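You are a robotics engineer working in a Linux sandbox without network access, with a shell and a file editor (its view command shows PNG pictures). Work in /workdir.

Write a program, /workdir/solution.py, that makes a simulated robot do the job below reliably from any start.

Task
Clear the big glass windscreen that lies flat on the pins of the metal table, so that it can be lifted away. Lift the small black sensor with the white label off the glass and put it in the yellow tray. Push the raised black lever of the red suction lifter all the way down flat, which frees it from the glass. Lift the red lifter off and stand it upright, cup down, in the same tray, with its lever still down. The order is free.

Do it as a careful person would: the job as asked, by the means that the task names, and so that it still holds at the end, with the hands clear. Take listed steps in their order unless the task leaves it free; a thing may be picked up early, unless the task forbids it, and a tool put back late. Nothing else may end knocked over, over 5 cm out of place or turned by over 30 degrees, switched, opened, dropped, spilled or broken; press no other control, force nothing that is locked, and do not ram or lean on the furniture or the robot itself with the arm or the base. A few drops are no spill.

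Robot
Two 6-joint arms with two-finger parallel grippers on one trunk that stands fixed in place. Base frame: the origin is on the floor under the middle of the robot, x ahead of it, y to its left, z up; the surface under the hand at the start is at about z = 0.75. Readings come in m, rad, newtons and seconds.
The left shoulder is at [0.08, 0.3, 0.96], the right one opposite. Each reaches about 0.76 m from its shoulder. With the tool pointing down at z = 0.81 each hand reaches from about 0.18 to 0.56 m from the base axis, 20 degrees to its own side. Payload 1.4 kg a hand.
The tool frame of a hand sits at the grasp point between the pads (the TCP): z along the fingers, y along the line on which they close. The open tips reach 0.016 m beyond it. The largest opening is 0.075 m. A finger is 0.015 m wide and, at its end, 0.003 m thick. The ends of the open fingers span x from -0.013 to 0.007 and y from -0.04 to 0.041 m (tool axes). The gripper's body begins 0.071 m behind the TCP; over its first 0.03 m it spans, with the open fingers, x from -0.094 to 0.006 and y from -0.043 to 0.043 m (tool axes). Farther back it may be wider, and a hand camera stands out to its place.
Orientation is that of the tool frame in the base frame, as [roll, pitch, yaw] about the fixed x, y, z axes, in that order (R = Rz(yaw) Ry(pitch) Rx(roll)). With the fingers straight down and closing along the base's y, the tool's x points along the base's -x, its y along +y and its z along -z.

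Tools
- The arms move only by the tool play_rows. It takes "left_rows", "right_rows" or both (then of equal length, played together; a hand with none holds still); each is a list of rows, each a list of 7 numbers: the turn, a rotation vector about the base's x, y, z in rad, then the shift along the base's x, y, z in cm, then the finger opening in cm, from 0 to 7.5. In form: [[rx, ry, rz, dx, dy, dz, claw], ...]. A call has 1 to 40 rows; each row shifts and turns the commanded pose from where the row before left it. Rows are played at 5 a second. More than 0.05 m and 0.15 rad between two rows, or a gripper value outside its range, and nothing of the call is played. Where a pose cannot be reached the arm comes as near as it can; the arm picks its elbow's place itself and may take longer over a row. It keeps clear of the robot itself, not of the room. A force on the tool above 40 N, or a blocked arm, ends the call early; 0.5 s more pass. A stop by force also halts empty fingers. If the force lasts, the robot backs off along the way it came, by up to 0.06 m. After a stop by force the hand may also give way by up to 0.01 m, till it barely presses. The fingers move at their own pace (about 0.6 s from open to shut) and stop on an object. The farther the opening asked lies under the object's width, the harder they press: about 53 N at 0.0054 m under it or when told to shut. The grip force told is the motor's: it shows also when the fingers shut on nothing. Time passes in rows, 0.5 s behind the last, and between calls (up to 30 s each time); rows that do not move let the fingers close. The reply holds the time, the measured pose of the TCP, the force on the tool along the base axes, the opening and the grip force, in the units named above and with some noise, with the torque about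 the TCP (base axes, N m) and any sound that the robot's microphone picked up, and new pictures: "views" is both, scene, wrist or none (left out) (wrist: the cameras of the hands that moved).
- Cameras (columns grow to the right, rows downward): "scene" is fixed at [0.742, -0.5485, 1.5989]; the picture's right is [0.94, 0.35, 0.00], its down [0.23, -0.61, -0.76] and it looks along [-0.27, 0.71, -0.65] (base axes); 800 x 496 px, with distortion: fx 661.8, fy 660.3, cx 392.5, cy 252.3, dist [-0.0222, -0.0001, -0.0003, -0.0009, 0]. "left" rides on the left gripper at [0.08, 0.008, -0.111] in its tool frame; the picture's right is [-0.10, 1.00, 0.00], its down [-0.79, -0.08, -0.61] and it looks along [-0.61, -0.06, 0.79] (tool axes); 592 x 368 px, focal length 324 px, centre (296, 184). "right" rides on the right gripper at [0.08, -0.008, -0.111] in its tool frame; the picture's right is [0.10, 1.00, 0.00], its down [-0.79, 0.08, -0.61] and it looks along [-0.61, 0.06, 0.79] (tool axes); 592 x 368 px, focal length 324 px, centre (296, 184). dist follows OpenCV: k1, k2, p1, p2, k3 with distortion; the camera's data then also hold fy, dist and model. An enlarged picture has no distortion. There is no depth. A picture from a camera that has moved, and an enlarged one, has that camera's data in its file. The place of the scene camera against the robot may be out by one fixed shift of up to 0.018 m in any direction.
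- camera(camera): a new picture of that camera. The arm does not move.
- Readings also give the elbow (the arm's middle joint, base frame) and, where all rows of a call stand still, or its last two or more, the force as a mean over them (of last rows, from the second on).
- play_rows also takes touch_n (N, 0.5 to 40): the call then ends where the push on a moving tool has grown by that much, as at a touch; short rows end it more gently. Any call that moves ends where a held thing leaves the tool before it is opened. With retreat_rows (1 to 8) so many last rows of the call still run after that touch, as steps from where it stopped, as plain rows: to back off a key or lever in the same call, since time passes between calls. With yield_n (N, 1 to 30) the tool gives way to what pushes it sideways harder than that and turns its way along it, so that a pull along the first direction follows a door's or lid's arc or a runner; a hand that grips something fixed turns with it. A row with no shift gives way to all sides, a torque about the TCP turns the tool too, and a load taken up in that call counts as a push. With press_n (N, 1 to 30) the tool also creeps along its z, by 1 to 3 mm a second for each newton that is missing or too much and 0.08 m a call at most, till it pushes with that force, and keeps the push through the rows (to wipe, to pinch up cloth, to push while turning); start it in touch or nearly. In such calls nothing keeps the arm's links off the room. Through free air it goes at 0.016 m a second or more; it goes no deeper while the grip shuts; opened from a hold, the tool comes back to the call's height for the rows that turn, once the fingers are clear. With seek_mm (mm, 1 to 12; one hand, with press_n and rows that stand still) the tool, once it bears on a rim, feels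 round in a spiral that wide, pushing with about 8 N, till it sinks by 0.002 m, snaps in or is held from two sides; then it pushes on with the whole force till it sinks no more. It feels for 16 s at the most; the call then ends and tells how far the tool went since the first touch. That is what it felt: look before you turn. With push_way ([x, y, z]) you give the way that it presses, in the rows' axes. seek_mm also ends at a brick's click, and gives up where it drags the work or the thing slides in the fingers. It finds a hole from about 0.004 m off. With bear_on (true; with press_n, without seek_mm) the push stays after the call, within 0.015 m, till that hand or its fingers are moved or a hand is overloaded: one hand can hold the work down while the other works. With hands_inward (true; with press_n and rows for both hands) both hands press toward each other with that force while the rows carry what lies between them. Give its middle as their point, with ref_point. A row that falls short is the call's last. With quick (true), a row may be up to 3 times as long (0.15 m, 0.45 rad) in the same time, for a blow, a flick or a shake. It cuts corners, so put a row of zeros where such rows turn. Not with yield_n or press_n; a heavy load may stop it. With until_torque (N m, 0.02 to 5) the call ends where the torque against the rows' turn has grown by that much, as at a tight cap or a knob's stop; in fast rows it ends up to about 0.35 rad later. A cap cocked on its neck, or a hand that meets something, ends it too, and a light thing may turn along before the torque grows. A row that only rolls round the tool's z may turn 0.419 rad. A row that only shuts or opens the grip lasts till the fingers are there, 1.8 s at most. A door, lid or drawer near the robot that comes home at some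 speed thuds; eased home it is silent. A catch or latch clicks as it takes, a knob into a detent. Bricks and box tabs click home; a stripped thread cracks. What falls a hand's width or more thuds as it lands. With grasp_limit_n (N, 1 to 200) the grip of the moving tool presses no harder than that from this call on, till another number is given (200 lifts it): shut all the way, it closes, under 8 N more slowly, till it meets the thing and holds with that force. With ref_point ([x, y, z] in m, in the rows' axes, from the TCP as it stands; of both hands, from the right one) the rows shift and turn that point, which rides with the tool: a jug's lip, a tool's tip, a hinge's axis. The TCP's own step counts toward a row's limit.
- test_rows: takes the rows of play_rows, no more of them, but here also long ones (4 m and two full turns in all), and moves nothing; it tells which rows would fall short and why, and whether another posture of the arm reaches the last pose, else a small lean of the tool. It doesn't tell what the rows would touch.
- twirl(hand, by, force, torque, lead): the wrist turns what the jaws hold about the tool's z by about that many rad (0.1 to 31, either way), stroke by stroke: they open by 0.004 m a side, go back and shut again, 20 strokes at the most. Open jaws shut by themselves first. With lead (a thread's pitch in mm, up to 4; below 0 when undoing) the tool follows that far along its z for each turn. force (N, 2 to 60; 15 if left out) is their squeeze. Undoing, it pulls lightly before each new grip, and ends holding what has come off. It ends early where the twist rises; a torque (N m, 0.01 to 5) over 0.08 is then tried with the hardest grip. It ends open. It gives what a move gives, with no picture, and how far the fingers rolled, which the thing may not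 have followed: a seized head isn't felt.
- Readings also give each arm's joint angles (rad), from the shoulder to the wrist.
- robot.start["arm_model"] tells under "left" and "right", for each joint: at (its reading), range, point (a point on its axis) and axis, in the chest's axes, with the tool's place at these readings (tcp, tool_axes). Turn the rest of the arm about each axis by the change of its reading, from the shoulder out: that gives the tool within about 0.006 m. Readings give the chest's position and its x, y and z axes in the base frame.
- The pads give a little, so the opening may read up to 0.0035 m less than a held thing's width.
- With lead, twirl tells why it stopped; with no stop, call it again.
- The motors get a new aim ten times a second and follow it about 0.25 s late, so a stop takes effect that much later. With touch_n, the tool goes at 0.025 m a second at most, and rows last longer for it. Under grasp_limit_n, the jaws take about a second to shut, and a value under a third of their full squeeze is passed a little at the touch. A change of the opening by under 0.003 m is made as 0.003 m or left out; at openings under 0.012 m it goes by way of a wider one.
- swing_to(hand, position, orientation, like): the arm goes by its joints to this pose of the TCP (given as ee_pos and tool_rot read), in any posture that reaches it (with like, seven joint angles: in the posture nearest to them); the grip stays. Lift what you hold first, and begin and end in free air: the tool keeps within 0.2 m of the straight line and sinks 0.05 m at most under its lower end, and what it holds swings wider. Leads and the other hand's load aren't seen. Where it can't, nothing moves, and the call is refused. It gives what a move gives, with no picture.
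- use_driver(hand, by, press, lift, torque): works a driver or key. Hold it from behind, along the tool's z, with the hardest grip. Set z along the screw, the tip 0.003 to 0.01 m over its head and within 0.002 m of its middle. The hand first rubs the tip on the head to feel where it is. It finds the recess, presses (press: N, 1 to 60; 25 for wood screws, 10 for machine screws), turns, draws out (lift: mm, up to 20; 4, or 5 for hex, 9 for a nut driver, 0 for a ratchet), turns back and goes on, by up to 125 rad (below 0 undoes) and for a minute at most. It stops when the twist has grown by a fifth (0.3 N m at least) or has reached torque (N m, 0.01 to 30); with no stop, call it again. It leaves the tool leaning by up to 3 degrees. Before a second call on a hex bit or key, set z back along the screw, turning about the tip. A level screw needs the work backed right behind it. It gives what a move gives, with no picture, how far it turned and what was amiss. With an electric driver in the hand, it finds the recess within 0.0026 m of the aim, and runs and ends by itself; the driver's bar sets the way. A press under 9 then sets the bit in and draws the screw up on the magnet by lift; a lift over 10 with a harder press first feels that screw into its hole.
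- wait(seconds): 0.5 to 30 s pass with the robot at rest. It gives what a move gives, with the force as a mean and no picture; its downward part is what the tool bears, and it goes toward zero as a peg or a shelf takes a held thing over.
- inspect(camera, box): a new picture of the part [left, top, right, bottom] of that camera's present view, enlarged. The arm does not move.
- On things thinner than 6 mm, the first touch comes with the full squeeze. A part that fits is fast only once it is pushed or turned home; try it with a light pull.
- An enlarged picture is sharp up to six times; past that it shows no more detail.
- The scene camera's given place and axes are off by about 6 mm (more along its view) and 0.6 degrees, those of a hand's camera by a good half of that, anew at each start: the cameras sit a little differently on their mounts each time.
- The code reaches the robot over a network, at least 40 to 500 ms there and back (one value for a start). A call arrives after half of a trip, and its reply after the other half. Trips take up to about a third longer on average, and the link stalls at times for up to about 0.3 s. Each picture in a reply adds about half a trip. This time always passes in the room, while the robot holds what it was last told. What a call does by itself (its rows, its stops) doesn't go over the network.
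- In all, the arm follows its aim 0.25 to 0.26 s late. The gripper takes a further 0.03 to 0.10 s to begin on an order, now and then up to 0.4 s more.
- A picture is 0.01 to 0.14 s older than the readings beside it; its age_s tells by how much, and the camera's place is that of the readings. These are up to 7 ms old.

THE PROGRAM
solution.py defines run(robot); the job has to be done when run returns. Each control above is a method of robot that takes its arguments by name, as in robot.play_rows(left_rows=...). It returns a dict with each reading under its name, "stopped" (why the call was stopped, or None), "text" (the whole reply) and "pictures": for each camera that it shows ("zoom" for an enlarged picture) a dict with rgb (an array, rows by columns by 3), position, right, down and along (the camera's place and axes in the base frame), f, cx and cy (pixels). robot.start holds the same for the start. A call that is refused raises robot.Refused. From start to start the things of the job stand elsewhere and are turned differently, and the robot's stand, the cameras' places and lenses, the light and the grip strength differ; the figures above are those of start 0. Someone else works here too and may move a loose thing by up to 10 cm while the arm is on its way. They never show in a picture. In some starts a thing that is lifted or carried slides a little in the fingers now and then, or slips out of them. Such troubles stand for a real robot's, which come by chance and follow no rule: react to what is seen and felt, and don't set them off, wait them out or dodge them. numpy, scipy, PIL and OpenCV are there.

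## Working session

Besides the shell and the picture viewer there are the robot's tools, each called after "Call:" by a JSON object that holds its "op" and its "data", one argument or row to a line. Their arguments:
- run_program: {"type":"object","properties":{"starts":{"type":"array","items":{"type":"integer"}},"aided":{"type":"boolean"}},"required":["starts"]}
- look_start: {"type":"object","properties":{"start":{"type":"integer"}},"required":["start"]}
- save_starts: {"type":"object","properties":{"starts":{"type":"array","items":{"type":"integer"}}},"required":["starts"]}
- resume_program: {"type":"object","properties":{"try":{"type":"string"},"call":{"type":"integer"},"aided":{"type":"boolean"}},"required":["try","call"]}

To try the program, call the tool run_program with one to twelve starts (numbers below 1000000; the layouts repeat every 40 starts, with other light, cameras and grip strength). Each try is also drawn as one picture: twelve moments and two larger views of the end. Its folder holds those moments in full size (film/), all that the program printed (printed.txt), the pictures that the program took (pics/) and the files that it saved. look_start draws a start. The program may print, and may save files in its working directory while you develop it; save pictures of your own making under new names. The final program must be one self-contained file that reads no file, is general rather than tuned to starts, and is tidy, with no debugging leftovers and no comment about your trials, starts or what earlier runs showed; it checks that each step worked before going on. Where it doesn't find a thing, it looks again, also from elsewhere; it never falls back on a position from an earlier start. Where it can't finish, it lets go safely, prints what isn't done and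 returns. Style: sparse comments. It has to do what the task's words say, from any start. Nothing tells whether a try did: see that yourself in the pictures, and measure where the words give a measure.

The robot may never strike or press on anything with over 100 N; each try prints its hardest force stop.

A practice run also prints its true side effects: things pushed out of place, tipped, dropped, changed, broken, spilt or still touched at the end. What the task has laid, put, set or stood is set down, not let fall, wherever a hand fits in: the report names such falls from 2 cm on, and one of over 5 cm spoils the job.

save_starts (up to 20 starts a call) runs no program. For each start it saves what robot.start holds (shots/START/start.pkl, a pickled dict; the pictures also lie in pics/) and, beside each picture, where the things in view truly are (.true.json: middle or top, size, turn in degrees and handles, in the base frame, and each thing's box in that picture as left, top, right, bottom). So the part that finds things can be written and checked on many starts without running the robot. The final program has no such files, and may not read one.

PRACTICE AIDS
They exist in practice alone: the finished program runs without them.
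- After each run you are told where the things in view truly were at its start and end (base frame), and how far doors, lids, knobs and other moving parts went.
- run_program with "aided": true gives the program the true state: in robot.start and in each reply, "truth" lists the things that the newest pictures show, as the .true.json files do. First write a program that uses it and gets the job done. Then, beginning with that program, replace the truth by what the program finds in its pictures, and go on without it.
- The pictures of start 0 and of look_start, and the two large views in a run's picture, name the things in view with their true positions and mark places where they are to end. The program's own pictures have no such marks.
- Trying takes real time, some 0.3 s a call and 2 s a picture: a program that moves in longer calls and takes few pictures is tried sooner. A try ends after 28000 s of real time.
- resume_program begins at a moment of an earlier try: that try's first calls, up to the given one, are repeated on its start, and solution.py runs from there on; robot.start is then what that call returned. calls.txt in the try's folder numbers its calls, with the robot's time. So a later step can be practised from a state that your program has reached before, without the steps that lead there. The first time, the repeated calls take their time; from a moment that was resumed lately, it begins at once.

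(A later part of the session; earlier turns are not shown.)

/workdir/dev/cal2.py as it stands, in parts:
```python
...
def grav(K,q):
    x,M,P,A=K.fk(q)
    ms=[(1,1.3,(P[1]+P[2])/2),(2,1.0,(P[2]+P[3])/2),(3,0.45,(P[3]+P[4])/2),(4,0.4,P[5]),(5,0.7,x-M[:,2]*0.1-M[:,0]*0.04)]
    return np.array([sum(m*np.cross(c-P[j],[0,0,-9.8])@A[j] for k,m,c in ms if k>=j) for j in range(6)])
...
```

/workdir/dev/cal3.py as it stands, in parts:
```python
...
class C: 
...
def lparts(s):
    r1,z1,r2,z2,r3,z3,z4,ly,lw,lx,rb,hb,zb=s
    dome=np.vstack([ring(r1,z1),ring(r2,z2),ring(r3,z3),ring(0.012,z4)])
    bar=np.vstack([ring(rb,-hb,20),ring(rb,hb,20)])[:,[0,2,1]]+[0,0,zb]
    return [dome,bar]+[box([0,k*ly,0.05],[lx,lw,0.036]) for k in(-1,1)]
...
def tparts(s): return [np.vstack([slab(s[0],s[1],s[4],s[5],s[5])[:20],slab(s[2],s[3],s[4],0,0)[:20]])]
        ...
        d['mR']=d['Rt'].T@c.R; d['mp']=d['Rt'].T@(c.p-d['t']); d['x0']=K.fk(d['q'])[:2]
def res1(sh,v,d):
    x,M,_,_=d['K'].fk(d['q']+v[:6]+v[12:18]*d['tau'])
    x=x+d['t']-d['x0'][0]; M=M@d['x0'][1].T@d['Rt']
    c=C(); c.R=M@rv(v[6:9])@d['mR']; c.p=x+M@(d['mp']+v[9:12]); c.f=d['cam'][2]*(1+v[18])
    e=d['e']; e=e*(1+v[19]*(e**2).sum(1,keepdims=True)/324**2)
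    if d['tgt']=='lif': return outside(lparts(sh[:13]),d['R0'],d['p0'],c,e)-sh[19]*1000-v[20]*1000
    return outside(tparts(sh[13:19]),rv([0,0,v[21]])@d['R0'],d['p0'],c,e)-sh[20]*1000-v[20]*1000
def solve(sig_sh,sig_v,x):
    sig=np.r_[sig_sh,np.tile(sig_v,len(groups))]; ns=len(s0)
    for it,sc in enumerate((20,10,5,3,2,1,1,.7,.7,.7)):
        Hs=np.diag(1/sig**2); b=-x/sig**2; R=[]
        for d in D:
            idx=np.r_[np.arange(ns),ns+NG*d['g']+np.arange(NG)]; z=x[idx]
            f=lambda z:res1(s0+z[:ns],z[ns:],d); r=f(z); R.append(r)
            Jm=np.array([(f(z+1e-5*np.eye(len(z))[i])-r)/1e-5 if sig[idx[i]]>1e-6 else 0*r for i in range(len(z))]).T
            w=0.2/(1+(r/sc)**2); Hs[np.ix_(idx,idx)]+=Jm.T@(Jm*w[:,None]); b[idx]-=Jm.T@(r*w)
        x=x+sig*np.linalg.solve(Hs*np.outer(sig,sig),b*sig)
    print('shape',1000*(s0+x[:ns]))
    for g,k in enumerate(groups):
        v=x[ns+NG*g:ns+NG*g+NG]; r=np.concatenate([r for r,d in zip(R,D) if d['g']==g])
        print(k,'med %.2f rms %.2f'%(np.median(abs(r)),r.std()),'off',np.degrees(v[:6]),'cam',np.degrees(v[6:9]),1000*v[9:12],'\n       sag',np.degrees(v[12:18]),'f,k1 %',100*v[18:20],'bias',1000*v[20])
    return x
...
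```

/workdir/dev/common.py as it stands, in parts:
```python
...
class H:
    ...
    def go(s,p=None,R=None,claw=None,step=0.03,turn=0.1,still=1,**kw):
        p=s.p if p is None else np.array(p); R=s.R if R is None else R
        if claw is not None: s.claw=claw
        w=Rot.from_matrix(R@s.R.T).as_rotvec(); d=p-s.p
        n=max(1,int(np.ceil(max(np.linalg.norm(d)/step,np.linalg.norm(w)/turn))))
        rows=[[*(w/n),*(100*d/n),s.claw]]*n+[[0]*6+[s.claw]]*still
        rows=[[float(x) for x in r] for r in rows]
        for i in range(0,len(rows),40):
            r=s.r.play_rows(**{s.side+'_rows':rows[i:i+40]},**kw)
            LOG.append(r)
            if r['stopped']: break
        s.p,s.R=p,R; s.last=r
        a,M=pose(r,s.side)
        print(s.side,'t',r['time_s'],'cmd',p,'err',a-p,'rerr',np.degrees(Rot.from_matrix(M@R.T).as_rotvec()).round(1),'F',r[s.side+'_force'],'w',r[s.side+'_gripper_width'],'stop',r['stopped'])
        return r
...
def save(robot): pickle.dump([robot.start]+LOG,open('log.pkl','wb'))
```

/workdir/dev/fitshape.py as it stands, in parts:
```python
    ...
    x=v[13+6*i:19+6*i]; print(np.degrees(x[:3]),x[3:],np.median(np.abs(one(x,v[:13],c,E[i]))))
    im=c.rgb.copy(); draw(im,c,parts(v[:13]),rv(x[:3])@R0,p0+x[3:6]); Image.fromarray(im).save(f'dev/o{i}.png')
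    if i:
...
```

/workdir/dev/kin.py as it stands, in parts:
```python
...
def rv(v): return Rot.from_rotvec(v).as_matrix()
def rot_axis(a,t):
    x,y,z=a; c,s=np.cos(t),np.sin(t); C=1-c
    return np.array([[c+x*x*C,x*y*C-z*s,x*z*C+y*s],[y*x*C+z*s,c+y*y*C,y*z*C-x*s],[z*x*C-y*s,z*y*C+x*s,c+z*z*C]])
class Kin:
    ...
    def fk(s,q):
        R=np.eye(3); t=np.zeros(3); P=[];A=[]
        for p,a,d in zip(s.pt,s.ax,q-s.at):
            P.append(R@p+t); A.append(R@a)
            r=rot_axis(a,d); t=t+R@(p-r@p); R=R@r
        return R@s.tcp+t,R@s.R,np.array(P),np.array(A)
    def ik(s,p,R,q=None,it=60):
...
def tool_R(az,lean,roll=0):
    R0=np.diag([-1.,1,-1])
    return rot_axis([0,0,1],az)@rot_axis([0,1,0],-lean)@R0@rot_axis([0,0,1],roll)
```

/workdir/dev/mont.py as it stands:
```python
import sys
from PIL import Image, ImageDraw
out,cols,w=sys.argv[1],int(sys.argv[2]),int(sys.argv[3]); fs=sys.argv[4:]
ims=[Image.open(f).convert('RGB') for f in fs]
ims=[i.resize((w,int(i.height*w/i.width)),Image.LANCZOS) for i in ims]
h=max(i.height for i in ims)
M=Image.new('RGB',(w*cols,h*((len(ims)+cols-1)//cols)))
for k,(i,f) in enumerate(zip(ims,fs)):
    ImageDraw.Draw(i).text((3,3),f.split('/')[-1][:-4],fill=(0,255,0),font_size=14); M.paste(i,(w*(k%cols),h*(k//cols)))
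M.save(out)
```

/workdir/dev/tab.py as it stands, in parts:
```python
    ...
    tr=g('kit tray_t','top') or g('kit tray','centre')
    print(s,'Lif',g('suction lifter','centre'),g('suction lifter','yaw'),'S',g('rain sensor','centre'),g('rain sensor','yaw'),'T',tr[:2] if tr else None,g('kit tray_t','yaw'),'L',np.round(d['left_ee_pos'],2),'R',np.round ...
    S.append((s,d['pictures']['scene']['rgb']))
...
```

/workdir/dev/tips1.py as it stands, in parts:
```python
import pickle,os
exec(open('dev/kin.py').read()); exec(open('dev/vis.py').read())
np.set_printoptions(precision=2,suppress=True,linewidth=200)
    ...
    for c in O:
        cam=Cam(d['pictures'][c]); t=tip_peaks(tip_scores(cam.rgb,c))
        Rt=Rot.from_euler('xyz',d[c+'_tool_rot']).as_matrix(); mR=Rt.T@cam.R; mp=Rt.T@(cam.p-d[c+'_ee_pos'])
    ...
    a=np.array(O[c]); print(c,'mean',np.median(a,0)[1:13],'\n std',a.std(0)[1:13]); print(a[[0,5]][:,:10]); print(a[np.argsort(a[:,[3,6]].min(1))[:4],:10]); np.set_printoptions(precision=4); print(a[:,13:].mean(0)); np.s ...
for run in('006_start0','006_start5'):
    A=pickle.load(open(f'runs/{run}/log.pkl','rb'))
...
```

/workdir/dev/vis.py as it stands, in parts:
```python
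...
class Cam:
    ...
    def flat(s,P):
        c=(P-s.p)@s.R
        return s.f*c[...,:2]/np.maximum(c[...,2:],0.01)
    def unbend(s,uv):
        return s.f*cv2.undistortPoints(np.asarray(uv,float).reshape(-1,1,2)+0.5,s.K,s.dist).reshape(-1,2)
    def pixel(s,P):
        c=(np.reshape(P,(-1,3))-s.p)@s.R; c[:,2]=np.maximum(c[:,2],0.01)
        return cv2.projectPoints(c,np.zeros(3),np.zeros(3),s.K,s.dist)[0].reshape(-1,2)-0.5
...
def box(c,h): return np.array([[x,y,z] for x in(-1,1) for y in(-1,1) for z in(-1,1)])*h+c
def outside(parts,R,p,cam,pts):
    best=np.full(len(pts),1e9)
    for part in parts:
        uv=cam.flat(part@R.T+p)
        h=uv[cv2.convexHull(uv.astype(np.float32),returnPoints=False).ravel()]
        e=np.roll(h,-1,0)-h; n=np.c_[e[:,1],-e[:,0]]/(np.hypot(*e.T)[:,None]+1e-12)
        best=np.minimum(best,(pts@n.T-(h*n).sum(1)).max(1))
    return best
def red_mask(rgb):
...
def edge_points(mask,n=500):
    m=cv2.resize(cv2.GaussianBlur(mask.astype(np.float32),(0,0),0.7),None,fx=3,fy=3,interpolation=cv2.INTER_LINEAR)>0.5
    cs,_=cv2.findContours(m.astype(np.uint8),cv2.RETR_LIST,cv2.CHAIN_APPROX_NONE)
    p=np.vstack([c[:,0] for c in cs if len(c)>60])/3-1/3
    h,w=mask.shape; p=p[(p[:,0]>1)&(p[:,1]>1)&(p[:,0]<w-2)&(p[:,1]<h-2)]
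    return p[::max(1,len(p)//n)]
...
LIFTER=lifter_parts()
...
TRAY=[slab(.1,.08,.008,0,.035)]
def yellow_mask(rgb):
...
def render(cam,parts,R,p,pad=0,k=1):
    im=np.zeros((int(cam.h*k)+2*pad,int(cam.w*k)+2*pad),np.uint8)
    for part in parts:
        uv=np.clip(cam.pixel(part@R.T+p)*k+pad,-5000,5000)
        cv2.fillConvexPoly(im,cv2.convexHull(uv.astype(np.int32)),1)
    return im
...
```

```bash
cd /workdir; cat > dev/cal4.py <<'E'
import pickle,sys
src=open('dev/cal3.py').read(); exec(src[:src.index('def res1')])
TIP={('006_start0','left'):[214.4,154.4,379.6,142.4],('006_start0','right'):[201.6,132,386.1,146.2],('006_start5','left'):[212.6,157,376.6,147.2],('006_start5','right'):[215.6,147.6,386.4,156.4]}
s0=np.array([58.05,3.5,54.6,13.05,34.6,19.8,26,48.8,5.5,7.9,10.7,56.5,85.8,100.5,80.5,100,80,8.8,35,0,0])/1000
NG=48
for d in D: d['qm']=np.mean([e['q'] for e in D if e['g']==d['g']],0)
def camof(v,d):
    q=d['q']
    x,M,_,_=d['K'].fk(q+v[:6]+v[12:18]*d['tau']+v[24:30]*(q-d['qm'])+v[30:36]*np.tanh(d['tau']/0.05))
    x=x+d['t']-d['x0'][0]; M=M@d['x0'][1].T@d['Rt']
    B=rv(v[36:39]); x=B@(x-d['K'].pt[0])+d['K'].pt[0]+v[39:42]; M=B@M
    x=x+M@v[42:45]; M=M@rv(v[45:48])
    c=C(); c.R=M@rv(v[6:9])@d['mR']; c.p=x+M@(d['mp']+v[9:12]); c.f=d['cam'][2]*(1+v[18]); return c,x,M
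def res1(sh,v,d):
    c,x,M=camof(v,d)
    e=d['e']; e=e*(1+v[19]*(e**2).sum(1,keepdims=True)/324**2)
    t=(c.flat(np.array([[.0055,-.039,.0155],[.0055,.039,.0155]])@M.T+x)+[295.5,183.5]).ravel()-TIP[d['run'],d['side']]
    if d['tgt']=='lif': return np.r_[outside(lparts(sh[:13]),d['R0'],d['p0'],c,e)-sh[19]*1000-v[20]*1000,np.tile(t*0.3,8)]
    return np.r_[outside(tparts(sh[13:19]),rv([0,0,v[21]])@d['R0'],d['p0'],c,e)-sh[20]*1000-v[20]*1000,np.tile(t*0.3,8)]
def solve(name,extra):
    z=1e-8; sig_v=np.r_[[0.05]*6,[0.006]*3,[0.005]*3,[z]*8,0.0003,0.005,[z]*26]
    for (a,b),val in extra.items(): sig_v[a:b]=val
    print('==',name)
    for g,k in enumerate(groups):
      x=np.zeros(NG); ds=[d for d in D if d['g']==g]; sig=sig_v; act=np.where(sig>1e-6)[0]
      # start from the single-view fits
      x[act]=least_squares(lambda y:np.r_[np.concatenate([(lambda c:np.r_[(c.R.T@(d['p0']-c.p)-d['cam'][1].T@(d['p']-d['cam'][0]))*[500,500,200],30*Rot.from_matrix(c.R.T@d['R0']@d['R'].T@d['cam'][1]).as_rotvec()])(camof(np.bincount(act,y,NG),d)[0]) for d in ds]),y/sig[act]],x[act],x_scale=sig[act]).x
      for it,sc in enumerate((5,3,2,1,1,1,1,1)):
        Hs=np.diag(1/sig**2); b=-x/sig**2; R=[]
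        for d in ds:
            f=lambda z:res1(s0,z,d); r=f(x); R.append(r[:-32])
            Jm=np.array([(f(x+1e-5*np.eye(NG)[i])-r)/1e-5 if sig[i]>1e-6 else 0*r for i in range(NG)]).T
            w=0.2/(1+(r/sc)**2); Hs+=Jm.T@(Jm*w[:,None]); b-=Jm.T@(r*w)
        x=x+sig*np.linalg.solve(Hs*np.outer(sig,sig),b*sig)
      r=np.concatenate(R); v=x
      print(k[0][-1],k[1][0],'med %.2f rms %.2f'%(np.median(abs(r)),r.std()),'off',np.degrees(v[:6]),'cam',np.degrees(v[6:9]),1000*v[9:12],[np.round(v[a:b]*(1000 if a in(39,42) else 100 if a in(18,24) else 57.3),2).tolist() for a,b in extra])
if __name__=='__main__':
  solve('off',{})
  solve('sag',{(12,18):0.02})
  solve('gain',{(24,30):0.03})
  solve('base',{(36,39):0.02,(39,42):0.01})
  solve('tool',{(42,45):0.02,(45,48):0.05})
E
time python3 dev/cal4.py
```

```text
== off
0 l med 1.61 rms 2.76 off [ 0.71  4.06 -4.55  6.91  2.74 -0.03] cam [-0.14 -0.04 -0.49] [ 4.63 -1.26 -2.56] []
0 r med 0.85 rms 1.76 off [ 0.26 -0.6   0.14 -1.76 -1.24  0.24] cam [ 0.12 -0.1   0.22] [-5.    1.74  4.52] []
5 l med 0.82 rms 1.15 off [-0.16  0.05  0.32  0.1  -0.87 -3.95] cam [ 0.1  -0.73 -0.64] [12.42  0.19 -8.09] []
5 r med 0.72 rms 1.32 off [ 0.21 -0.41  0.47  0.13  0.03 -0.85] cam [-0.36 -0.39  0.96] [ 5.98 -2.27 -1.44] []
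== sag
0 l med 1.38 rms 2.61 off [ 0.72  5.72 -3.83  6.02  2.74  0.42] cam [ 0.12 -0.24 -0.42] [ 5.59 -0.51 -3.18] [[0.0, -0.14, -0.19, 0.76, -1.89, 0.01]]
0 r med 0.75 rms 1.39 off [ 0.39 -3.77  3.52 -3.51 -1.07  0.38] cam [0.16 0.2  0.14] [-6.55  1.79  5.77] [[0.0, 0.19, -0.17, 0.29, 2.5, -0.02]]
5 l med 0.80 rms 1.13 off [-0.14 -0.1  -1.46  0.59 -0.79 -3.95] cam [ 0.17 -0.22 -0.63] [10.07  0.51 -6.81] [[0.0, -0.01, 0.22, 0.32, 1.08, 0.33]]
5 r med 0.71 rms 1.19 off [ 0.35 -0.81 -0.79  0.69  0.22 -0.81] cam [-0.39 -0.17  1.  ] [ 4.92 -2.29 -0.54] [[0.0, 0.03, 0.16, -0.07, 1.3, -0.25]]
== gain
0 l med 1.13 rms 2.26 off [ 0.12  5.94 -6.3   7.34  2.01 -0.34] cam [ 0.03 -0.22 -0.49] [ 6.11 -0.76 -4.2 ] [[-4.05, -3.45, -0.3, -0.84, -1.71, -0.17]]
0 r med 0.72 rms 1.27 off [ 0.67 -2.64  2.94 -3.16 -0.64  0.37] cam [0.16 0.29 0.23] [-6.7   1.81  5.69] [[1.32, 0.95, -0.99, -0.74, -1.29, -0.03]]
5 l med 0.73 rms 1.11 off [-0.33 -0.33 -0.1   0.8  -1.   -3.95] cam [ 0.15 -0.15 -0.63] [ 9.51  0.47 -6.31] [[-0.9, -0.96, -0.68, -1.42, -1.81, -0.48]]
5 r med 0.64 rms 1.06 off [ 0.1  -0.1  -0.64  1.1  -0.15 -0.99] cam [-0.3  -0.08  0.93] [ 4.43 -2.08 -0.07] [[-1.5, 0.65, 0.35, -0.64, -2.54, 0.19]]
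== base
0 l med 0.75 rms 1.35 off [ 0.77  0.94 -2.    7.66  1.14 -0.29] cam [ 0.27 -0.66 -0.32] [ 8.4   0.05 -5.86] [[-0.3, 0.34, -0.13], [25.34, 5.63, -9.06]]
0 r med 0.68 rms 1.26 off [ 0.76  0.23 -1.   -2.63 -0.78  0.31] cam [ 0.23 -0.14  0.22] [-4.46  2.14  3.74] [[-0.65, 0.39, -0.04], [-7.9, -8.18, 2.45]]
5 l med 0.69 rms 1.07 off [ 0.37 -0.1   0.38  0.48 -0.93 -3.84] cam [ 0.15 -0.86 -0.6 ] [13.25  0.19 -8.69] [[-0.27, 0.27, 0.04], [6.22, 2.89, 0.43]]
5 r med 0.57 rms 0.89 off [ 0.21  0.22  0.15 -0.12 -0.41 -1.  ] cam [-0.35 -0.6   0.94] [ 7.71 -2.11 -2.9 ] [[-0.76, -0.01, -0.14], [0.77, -1.27, 4.37]]
== tool
0 l med 1.44 rms 2.75 off [ 0.69  3.81 -4.33  6.78  2.67 -0.06] cam [ 0.23  0.   -0.34] [ 5.09 -0.15 -3.76] [[5.11, 1.63, 9.91], [0.22, -1.93, 0.03]]
0 r med 0.87 rms 1.61 off [ 0.29 -0.64  0.36 -2.02 -1.22  0.1 ] cam [-0.13 -0.05  0.26] [-6.4   1.12  6.67] [[3.54, 4.34, -3.78], [1.08, -0.36, 0.27]]
5 l med 0.75 rms 1.14 off [-0.16 -0.03  0.53 -0.12 -0.88 -2.68] cam [ 0.42  0.03 -0.66] [ 7.73  1.05 -4.58] [[6.44, -0.13, -5.86], [-0.56, -1.3, 1.21]]
5 r med 0.73 rms 1.26 off [ 0.26 -0.4   0.64 -0.1   0.11 -0.8 ] cam [-0.56  0.02  0.92] [ 3.53 -2.69  0.71] [[2.77, 1.15, -5.19], [0.44, -0.45, 0.17]]
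real	0m34.570s
user	0m43.263s
sys	0m0.103s
```

```bash
cd /workdir; cat > dev/cal5.py <<'E'
src=open('dev/cal4.py').read()
src=src[:src.index("if __name__")].replace("      print(k[0][-1]","      K=ds[0]['K']; d0=dict(ds[0],q=K.at,tau=grav(K,K.at),t=K.tcp,Rt=K.R,x0=(K.tcp,K.R)); print('st',1000*(camof(v,d0)[1]-K.tcp),end=' ')\n      print(k[0][-1]")
exec(src)
solve('shift',{(39,42):0.02})
solve('shift+sag',{(39,42):0.02,(12,18):0.02})
solve('shift+bl',{(39,42):0.02,(30,36):0.02})
solve('shift+gain',{(39,42):0.02,(24,30):0.03})
solve('shift+f',{(39,42):0.02,(18,20):0.03})
E
time python3 dev/cal5.py
```

```text
== shift
st [ 1.71  3.55 -0.97] 0 l med 0.78 rms 1.35 off [ 0.6   1.3  -2.    7.58  1.1  -0.28] cam [ 0.31 -0.66 -0.34] [ 8.62  0.22 -6.17] [[24.04, 3.37, -8.03]]
st [ 8.46 -1.91 -2.64] 0 r med 0.69 rms 1.27 off [ 0.89  0.79 -0.97 -2.73 -0.74  0.28] cam [ 0.24 -0.11  0.22] [-4.57  2.14  3.71] [[-7.21, -9.63, 0.31]]
st [-0.07  0.1  -0.34] 5 l med 0.73 rms 1.06 off [-0.13  0.11  0.32  0.45 -0.96 -3.9 ] cam [ 0.19 -0.84 -0.62] [13.15  0.41 -8.64] [[3.73, -0.67, 0.82]]
st [ 4.28 -3.19  0.36] 5 r med 0.58 rms 0.94 off [ 0.82  0.47  0.1  -0.02 -0.34 -0.87] cam [-0.29 -0.6   0.85] [ 7.44 -1.85 -2.58] [[5.44, -7.03, 2.56]]
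== shift+sag
st [-0.3   4.35  2.32] 0 l med 0.73 rms 1.30 off [ 0.65  0.68  1.11  5.46  1.01 -0.19] cam [ 0.23 -0.17 -0.27] [ 6.23 -0.07 -4.53] [[23.56, 4.71, 1.32], [0.0, 0.02, -0.23, 1.03, 1.15, -0.23]]
st [ 7.74 -3.09 -0.58] 0 r med 0.68 rms 1.24 off [ 1.02  0.2   0.52 -3.84 -0.68  0.31] cam [0.2  0.22 0.21] [-6.46  1.91  5.56] [[-7.54, -11.46, 4.19], [0.0, 0.02, -0.1, 0.59, 1.01, 0.17]]
st [-3.53  0.03  3.99] 5 l med 0.69 rms 1.03 off [-0.05 -1.65  3.26 -1.25 -0.9  -3.93] cam [ 0.26 -0.14 -0.6 ] [ 9.19  0.76 -5.73] [[4.42, -0.66, 8.69], [0.0, 0.09, -0.17, 0.95, 1.82, 0.17]]
st [-0.51 -0.16  2.32] 5 r med 0.54 rms 0.92 off [ 0.58 -1.81  3.22 -1.   -0.44 -0.96] cam [-0.32 -0.16  0.84] [ 4.93 -2.22 -0.47] [[7.62, -3.12, 5.79], [0.0, 0.09, -0.18, 0.52, 2.07, 0.04]]
== shift+bl
st [ 2.29  3.2  -0.65] 0 l med 0.76 rms 1.35 off [ 0.59  1.08 -1.69  6.57  1.1  -0.27] cam [ 0.3  -0.61 -0.35] [ 8.43  0.17 -6.08] [[24.38, 2.96, -7.76], [0.0, 0.17, -0.27, 1.05, 0.01, -0.68]]
st [ 6.1   1.14 -0.24] 0 r med 0.71 rms 1.23 off [ 0.76  0.12 -0.65 -1.85 -0.54  0.32] cam [0.19 0.09 0.2 ] [-5.49  1.92  4.44] [[-6.38, -5.28, -0.59], [0.0, 0.02, -0.1, -0.3, 0.17, -0.13]]
st [-0.48  0.35  0.38] 5 l med 0.73 rms 1.01 off [-0.12  0.17  0.26  0.18 -0.95 -3.99] cam [ 0.21 -0.8  -0.62] [12.54  0.59 -7.84] [[3.21, -0.52, 1.89], [0.0, 0.03, 0.04, 0.27, 0.03, 0.32]]
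st [ 4.23 -2.69  0.99] 5 r med 0.56 rms 0.95 off [ 0.79  0.29  0.08  0.15 -0.34 -0.91] cam [-0.3  -0.52  0.85] [ 7.04 -1.96 -2.23] [[5.91, -6.38, 2.48], [0.0, 0.05, 0.01, 0.02, 0.06, 0.03]]
== shift+gain
st [2.39 4.33 1.58] 0 l med 0.73 rms 1.36 off [ 0.71  0.88 -2.62  8.62  1.1  -0.28] cam [ 0.17 -0.33 -0.33] [ 6.83 -0.26 -4.71] [[25.16, 4.02, -9.71], [0.72, 0.89, 0.2, -1.18, -0.2, 0.06]]
st [6.94 0.14 1.13] 0 r med 0.68 rms 1.25 off [ 0.89 -1.41 -0.03 -1.5  -0.67  0.3 ] cam [0.21 0.32 0.23] [-6.76  1.94  5.66] [[-1.81, -4.85, -5.35], [1.16, 1.53, -0.09, -1.02, -1.04, -0.12]]
st [-3.61  0.66  5.32] 5 l med 0.63 rms 1.08 off [-0.19 -0.7   2.09 -0.84 -0.88 -3.94] cam [ 0.22 -0.19 -0.6 ] [ 9.14  0.64 -5.49] [[0.51, 0.24, 7.82], [-0.69, -1.73, -1.74, -1.42, -1.53, -0.44]]
st [ 1.88 -1.69  4.6 ] 5 r med 0.52 rms 0.93 off [ 0.59 -0.31  0.98 -0.22 -0.41 -0.96] cam [-0.31 -0.08  0.85] [ 4.25 -2.16  0.19] [[4.11, -5.69, 5.55], [-0.67, -0.58, -0.9, -0.93, -1.79, 0.0]]
== shift+f
st [ 1.68  3.14 -1.97] 0 l med 0.73 rms 1.35 off [ 0.58  1.13 -1.62  7.37  1.1  -0.16] cam [ 0.27 -1.03 -0.27] [ 4.91 -0.24  0.74] [[24.93, 2.91, -8.54], [-2.8, 1.86]]
st [ 8.13 -1.76 -2.83] 0 r med 0.70 rms 1.28 off [ 0.89  0.73 -0.88 -2.79 -0.7   0.29] cam [ 0.17 -0.27  0.2 ] [-6.71  1.93  7.75] [[-7.41, -9.38, 0.18], [-1.32, 1.85]]
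st [-0.43 -0.67 -1.44] 5 l med 0.69 rms 1.04 off [-0.22 -0.05  0.49  0.32 -0.91 -3.79] cam [ 0.3  -1.09 -0.55] [ 8.45  0.65 -0.85] [[3.61, -1.87, -0.26], [-2.3, 4.2]]
st [ 4.32 -2.8   0.41] 5 r med 0.54 rms 0.91 off [ 0.78  0.6   0.08 -0.04 -0.34 -0.8 ] cam [-0.38 -0.8   0.75] [ 4.13 -2.28  3.12] [[5.42, -6.51, 3.07], [-1.5, 3.93]]
real	0m39.839s
user	0m48.607s
sys	0m0.088s
```

```bash
cd /workdir; cat > dev/truth.py <<'E'
import json,pickle,os
def load(s):
    d=pickle.load(open(f'/workdir/shots/{s}/start.pkl','rb')); T={}
    for c in ('left','right','scene'):
        for x in json.load(open(f'/workdir/shots/{s}/pics/000_{c}.true.json'))['things']: T[x['name']]={**T.get(x['name'],{}),**x}
    return d,T
STARTS=[s for s in range(40) if s!=7]
def frames(T):
    Y=rot_axis([0,0,1],np.radians(T['suction lifter']['yaw']+90))
    RL=Y@rot_axis([1,0,0],-np.radians(5.8)); pL=np.array(T['suction lifter']['centre'])-RL[:,2]*0.0485
    t=T['kit tray']; RT=rot_axis([0,0,1],np.radians(t['yaw'])); pT=np.array(t.get('centre',t.get('top')))*[1,1,0]+[0,0,.75]
    return Y,RL,pL,RT,pT
E
cat > dev/env0.py <<'E'
exec(open('dev/kin.py').read()); exec(open('dev/vis.py').read()); exec(open('dev/truth.py').read())
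from PIL import Image
import sys
np.set_printoptions(precision=4,suppress=True,linewidth=200)
G=[]
for s in STARTS:
    d,T=load(s); Y,RL,pL,RT,pT=frames(T); c=np.array(T['rain sensor']['centre'])
    G.append(np.r_[(c-pL*[1,1,0])@Y,T['rain sensor']['tilt'],((pT-pL)@Y)[:2]])
G=np.array(G)
if len(sys.argv)<2:
  print(G[np.argsort(G[:,1])][::2,:4].round(3).tolist()); print('tray',G[:,4:].min(0),G[:,4:].max(0),'sensor',G[:,:2].min(0),G[:,:2].max(0))
def B(lo,hi): return box((np.array(lo)+hi)/2,(np.array(hi)-lo)/2)
def wire(im,cam,P,col,k):
    uv=((cam.pixel(P)+0.5)*k-0.5)
    for i in range(8):
        for j in range(i):
            if bin(i^j).count('1')==1: cv2.line(im,tuple(uv[i].astype(int)),tuple(uv[j].astype(int)),col,1,cv2.LINE_AA)
exec(open('dev/envguess.py').read())
for i,s in enumerate((3,15,4,29)):
    d,T=load(s); Y,RL,pL,RT,pT=frames(T); cam=Cam(d['pictures']['scene'])
    e1=cam.unbend(edge_points(red_mask(cam.rgb))); 
    a=cam.rgb.copy(); m=render(cam,TRAY,RT,pT); a[cv2.dilate(m,np.ones((41,41)))==0]=0; e2=cam.unbend(edge_points(yellow_mask(a)))
    R0,p0=cam.R.copy(),cam.p.copy()
    def res(x):
        cam.R=rv(x[:3])@R0; cam.p=p0+x[3:]
        return np.r_[outside(LIFTER,RL,pL,cam,e1),outside(TRAY,RT,pT,cam,e2),x[:3]*100,x[3:]*100]
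    x=np.zeros(6)
    for sc in(10,3,1): x=least_squares(res,x,loss='cauchy',f_scale=sc,x_scale=.01).x
    res(x); k=2; im=cv2.resize(cam.rgb,None,fx=k,fy=k,interpolation=cv2.INTER_CUBIC)
    for lo,hi in TB: wire(im,cam,B(lo,hi)@Y.T+pL*[1,1,0],(0,255,0),k)
    for lo,hi in RB: wire(im,cam,B(lo,hi),(0,255,255),k)
    x0,y0={3:(300,200),15:(100,200),4:(400,250),29:(100,150)}[s]
    Image.fromarray(im[y0:y0+750,x0:x0+1200]).save(f'dev/o{i}.png')
E
cat > dev/envguess.py <<'E'
TB=[([-.16,.08,.75],[-.11,.13,.97]),([-.156,-.321,.812],[-.096,-.261,.99]),([-.146,-.8,.75],[-.106,-.22,.80]),([-.095,0.0,.951],[.3,.2,.952])]
RB=[([-.1,-.4,.83],[.15,.4,.87])]
E
python3 dev/env0.py; python3 dev/mont.py dev/m.png 2 800 dev/o[0-3].png
```

```text
[[0.016, -0.25, 0.985, 2.0], [0.05, -0.247, 0.985, 2.0], [0.042, -0.24, 0.985, 2.0], [0.095, -0.231, 0.984, 2.0], [0.12, -0.221, 0.984, 2.0], [0.103, -0.219, 0.984, 2.0], [0.006, -0.214, 0.983, 2.0], [-0.055, -0.212, 0.983, 2.0], [0.043, -0.208, 0.983, 2.0], [-0.048, -0.206, 0.983, 2.0], [0.054, -0.199, 0.983, 2.0], [0.105, -0.197, 0.983, 2.0], [0.028, -0.191, 0.982, 2.0], [0.128, -0.18, 0.982, 2.0], [0.036, -0.176, 0.982, 4.0], [0.056, -0.165, 0.981, 4.0], [0.097, -0.15, 0.98, 4.0], [0.064, -0.144, 0.98, 4.0], [0.117, -0.138, 0.979, 4.0], [0.104, -0.123, 0.978, 4.0]]
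tray [-0.351  -0.2381] [-0.18    0.2049] sensor [-0.055  -0.2501] [ 0.128  -0.1231]
```

View /workdir/dev/m.png

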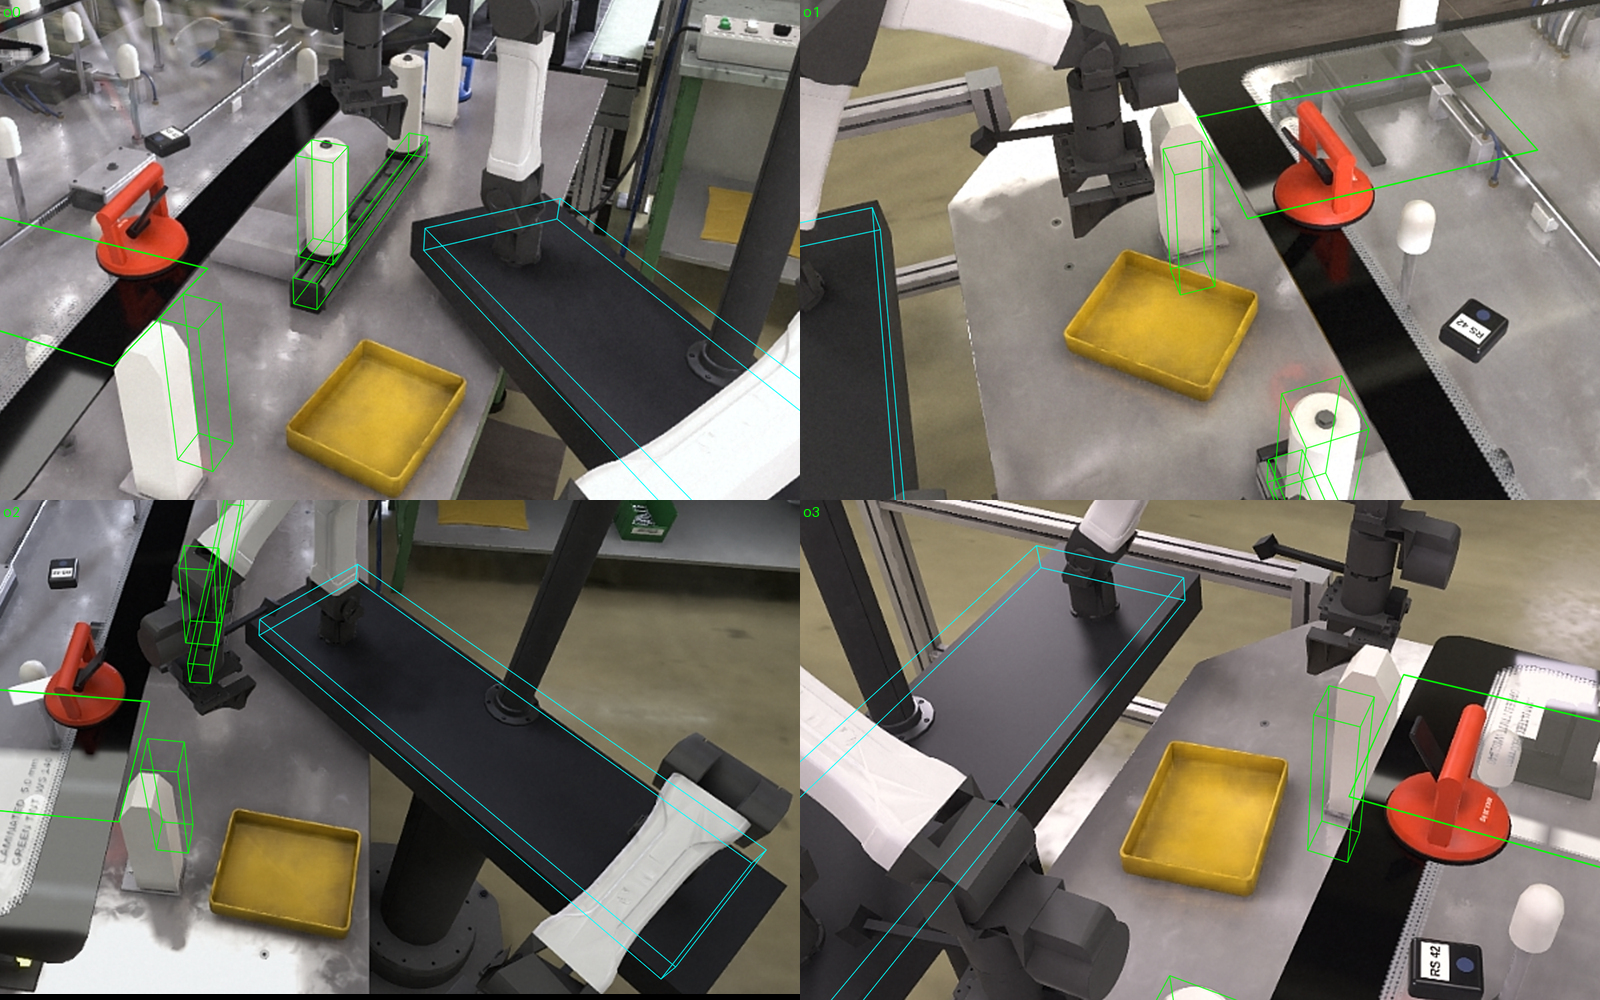

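```bash
cd /workdir; cat > dev/envguess.py <<'E'
TB=[([-.16,.165,.75],[-.10,.215,.985]),([-.156,-.321,.812],[-.096,-.261,.995]),([-.149,-.75,.75],[-.103,-.215,.805]),([-.095,0.0,.957],[.3,.01,.957]),([-.095,-0.3,.975],[.3,-.29,.975]),([-.42,-.3,.75],[-.41,.3,.75])]
RB=[([-.13,-.42,.80],[.17,.42,.85])]
E
python3 dev/env0.py 1; python3 dev/mont.py dev/m.png 2 800 dev/o[0-3].png
```

```text
(no output)
```

View /workdir/dev/m.png

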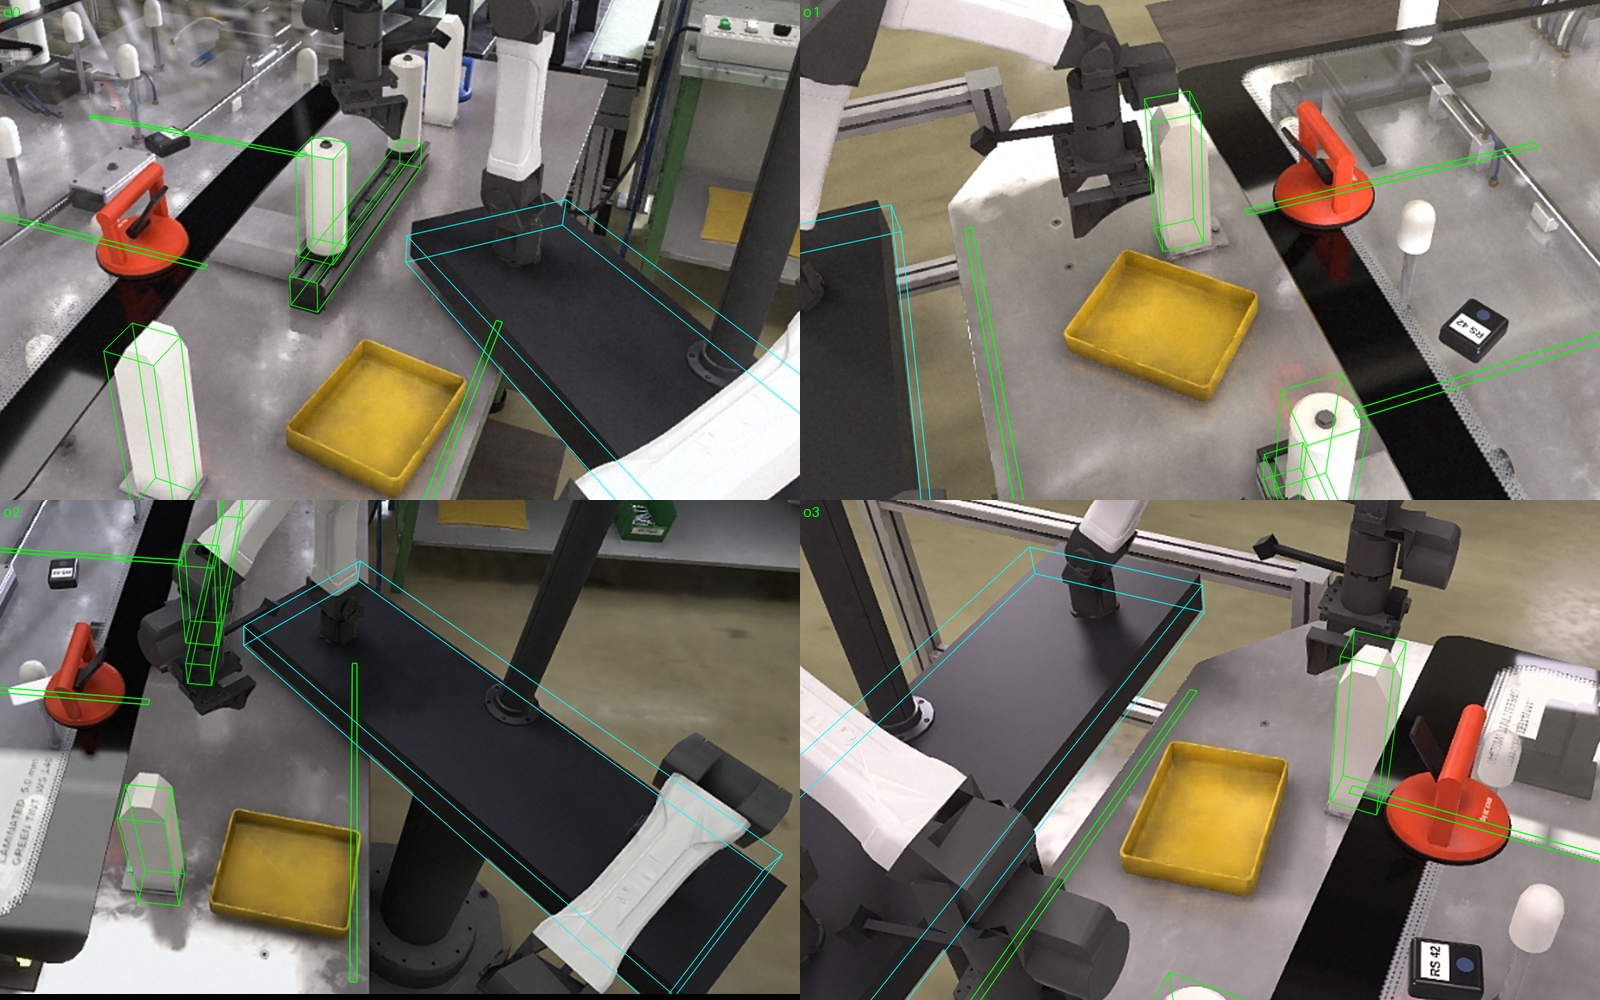

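```bash
cd /workdir; cat > dev/e4.py <<'E'
def run(robot):
    D=np.radians; rng=np.random.default_rng(1)
    out=[]
    for s,sg in (('left',1),('right',-1)):
        h=H(robot,s); K=Kin(robot.start,s)
        h.go([h.p[0]-0.02,h.p[1],1.0],tool_R(0,D(5))); h.go([0.4,h.p[1],1.15],tool_R(0,D(45)))
        for P,lean,roll in (([0.66,0.2*sg,1.17],65,80),([0.45,0.2*sg,1.12],40,0),([0.27,0.12*sg,0.95],25,-30)):
            h.go(P,tool_R(0,D(lean),D(roll)))
            q0,_=K.ik(h.p,h.R); q=q0.copy()
            for i in range(22):
                amp=[0.004,0.015,0.04][i%3]
                qn=q+rng.uniform(-1,1,6)*amp-0.1*(q-q0)*amp/0.04
                p,R,_,_=K.fk(qn)
                r=h.go(p,R,step=0.01 if i%2 else 0.03,still=0 if i%4<2 else 2); q=qn
                out.append((s,qn,np.array(r[s+'_joint angles'])[J],i,r[s+'_force']))
                if i%7==6:
                    r=robot.wait(seconds=2); out.append((s,qn,np.array(r[s+'_joint angles'])[J],-1,r[s+'_force']))
        h.go([0.3,0.3*sg,1.1],tool_R(0,D(45)))
    pickle.dump(out,open('fr.pkl','wb'))
E
sed -i "s/^        print(s.side,'t'/        if LOUD: print(s.side,'t'/; s/^LOG=\[\]/LOG=[]; LOUD=False/" dev/common.py
cat dev/kin.py dev/common.py dev/e4.py > solution.py
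```

```text
(no output)
```

Call:
{"op": "run_program", "data": {
  "starts": [0,21],
  "aided": true
}}

```text
start 0: the program ran to its end; ended at 210 s after 162 calls; force stops 0; side effects: none; picture: runs/007_start0/film.png
truly, at the start (base frame, m): rain sensor middle [0.784, -0.043, 0.98], turned 12.0 degrees; kit tray top [0.369, 0.077, 0.754], turned -63.0 degrees; red lifter lever middle [0.704, 0.106, 1.014], turned to 51.9 degrees (shut 0.0, open 52.0); suction lifter middle [0.72, 0.106, 1.005], turned -90.0 degrees; near stop roller middle [0.594, -0.19, 0.901], turned to 0.0 degrees (shut 0.0, open 360.0); kit tray middle [0.369, 0.077, 0.767], turned -63.0 degrees; far stop roller middle [0.594, -0.56, 0.901], turned to 0.0 degrees (shut 0.0, open 360.0)
truly, at the end (base frame, m): rain sensor middle [0.784, -0.043, 0.98], turned 12.0 degrees; kit tray top [0.369, 0.077, 0.754], turned -63.0 degrees; red lifter lever middle [0.704, 0.106, 1.014], turned to 51.9 degrees (shut 0.0, open 52.0); suction lifter middle [0.72, 0.106, 1.005], turned -90.0 degrees; near stop roller middle [0.594, -0.19, 0.901], turned to 0.0 degrees (shut 0.0, open 360.0); kit tray middle [0.369, 0.077, 0.767], turned -63.0 degrees; far stop roller middle [0.594, -0.56, 0.901], turned to 0.0 degrees (shut 0.0, open 360.0)
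truly, parts that move: red lifter lever turns from 0 (shut) to 52 (open) degrees: 51.9 at the start, 51.9 to 51.9 on the way, 51.9 at the end; near stop roller turns from 0 (shut) to 360 (open) degrees: 0 at the start, 0 to 0 on the way, 0 at the end; far stop roller turns from 0 (shut) to 360 (open) degrees: 0 at the start, 0 to 0 on the way, 0 at the end; glass feeler slides from 0 (shut) to 25 (open) mm: 10.8 at the start, 10.8 to 10.8 on the way, 10.8 at the end

start 21: the program ran to its end; ended at 212 s after 162 calls; force stops 0; side effects: none; picture: runs/007_start21/film.png
truly, at the start (base frame, m): rain sensor middle [0.665, -0.111, 0.983], turned -140.0 degrees; kit tray top [0.391, -0.076, 0.754], turned 140.0 degrees; red lifter lever middle [0.704, 0.106, 1.014], turned to 51.9 degrees (shut 0.0, open 52.0); suction lifter middle [0.72, 0.106, 1.005], turned -90.0 degrees; near stop roller middle [0.594, -0.19, 0.901], turned to 0.0 degrees (shut 0.0, open 360.0); kit tray middle [0.391, -0.076, 0.767], turned 140.0 degrees; far stop roller middle [0.594, -0.56, 0.901], turned to 0.0 degrees (shut 0.0, open 360.0)
truly, at the end (base frame, m): rain sensor middle [0.665, -0.111, 0.983], turned -140.0 degrees; red lifter lever middle [0.704, 0.106, 1.014], turned to 51.9 degrees (shut 0.0, open 52.0); suction lifter middle [0.72, 0.106, 1.005], turned -90.0 degrees; near stop roller middle [0.594, -0.19, 0.901], turned to 0.0 degrees (shut 0.0, open 360.0); kit tray middle [0.391, -0.076, 0.767], turned 140.0 degrees; far stop roller middle [0.594, -0.56, 0.901], turned to 0.0 degrees (shut 0.0, open 360.0)
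truly, parts that move: red lifter lever turns from 0 (shut) to 52 (open) degrees: 51.9 at the start, 51.9 to 51.9 on the way, 51.9 at the end; near stop roller turns from 0 (shut) to 360 (open) degrees: 0 at the start, 0 to 0 on the way, 0 at the end; far stop roller turns from 0 (shut) to 360 (open) degrees: 0 at the start, 0 to 0 on the way, 0 at the end; glass feeler slides from 0 (shut) to 25 (open) mm: 10.8 at the start, 10.8 to 10.8 on the way, 10.8 at the end
```

```bash
cd /workdir; python3 -c "import matplotlib; print(matplotlib.__version__)"; cat > dev/fr.py <<'E'
import pickle,numpy as np,cv2
im=np.full((4*220,6*260,3),255,np.uint8)
row=0
for run in('007_start0','007_start21'):
  A=pickle.load(open(f'runs/{run}/fr.pkl','rb'))
  for s in('left','right'):
    a=[x for x in A if x[0]==s]
    c=np.degrees([x[1] for x in a]); q=np.degrees([x[2] for x in a]); I=np.array([x[3] for x in a])
    for j in range(6):
        o=np.array([130+260*j,110+220*row])
        cv2.line(im,tuple(o-[120,0]),tuple(o+[120,0]),(200,200,200)); cv2.line(im,tuple(o-[0,100]),tuple(o+[0,100]),(200,200,200))
        for k in(-1,1): cv2.line(im,tuple(o+[-120,40*k]),tuple(o+[120,40*k]),(230,230,230))
        for k in range(1,len(a)):
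            if I[k]==0: continue
            x=c[k,j]-q[k-1,j]; y=c[k,j]-q[k,j]
            col=[(255,0,0),(0,160,0),(0,0,255)][k//25]
            cv2.circle(im,(int(o[0]+np.clip(x,-3,3)*40),int(o[1]-y*40)),3,col,1 if I[k]==-1 else -1)
    row+=1
cv2.imwrite('dev/m.png',im)
E
python3 dev/fr.py
```

```text
Traceback (most recent call last):
  File "<string>", line 1, in <module>
    import matplotlib; print(matplotlib.__version__)
    ^^^^^^^^^^^^^^^^^
ModuleNotFoundError: No module named 'matplotlib'
```

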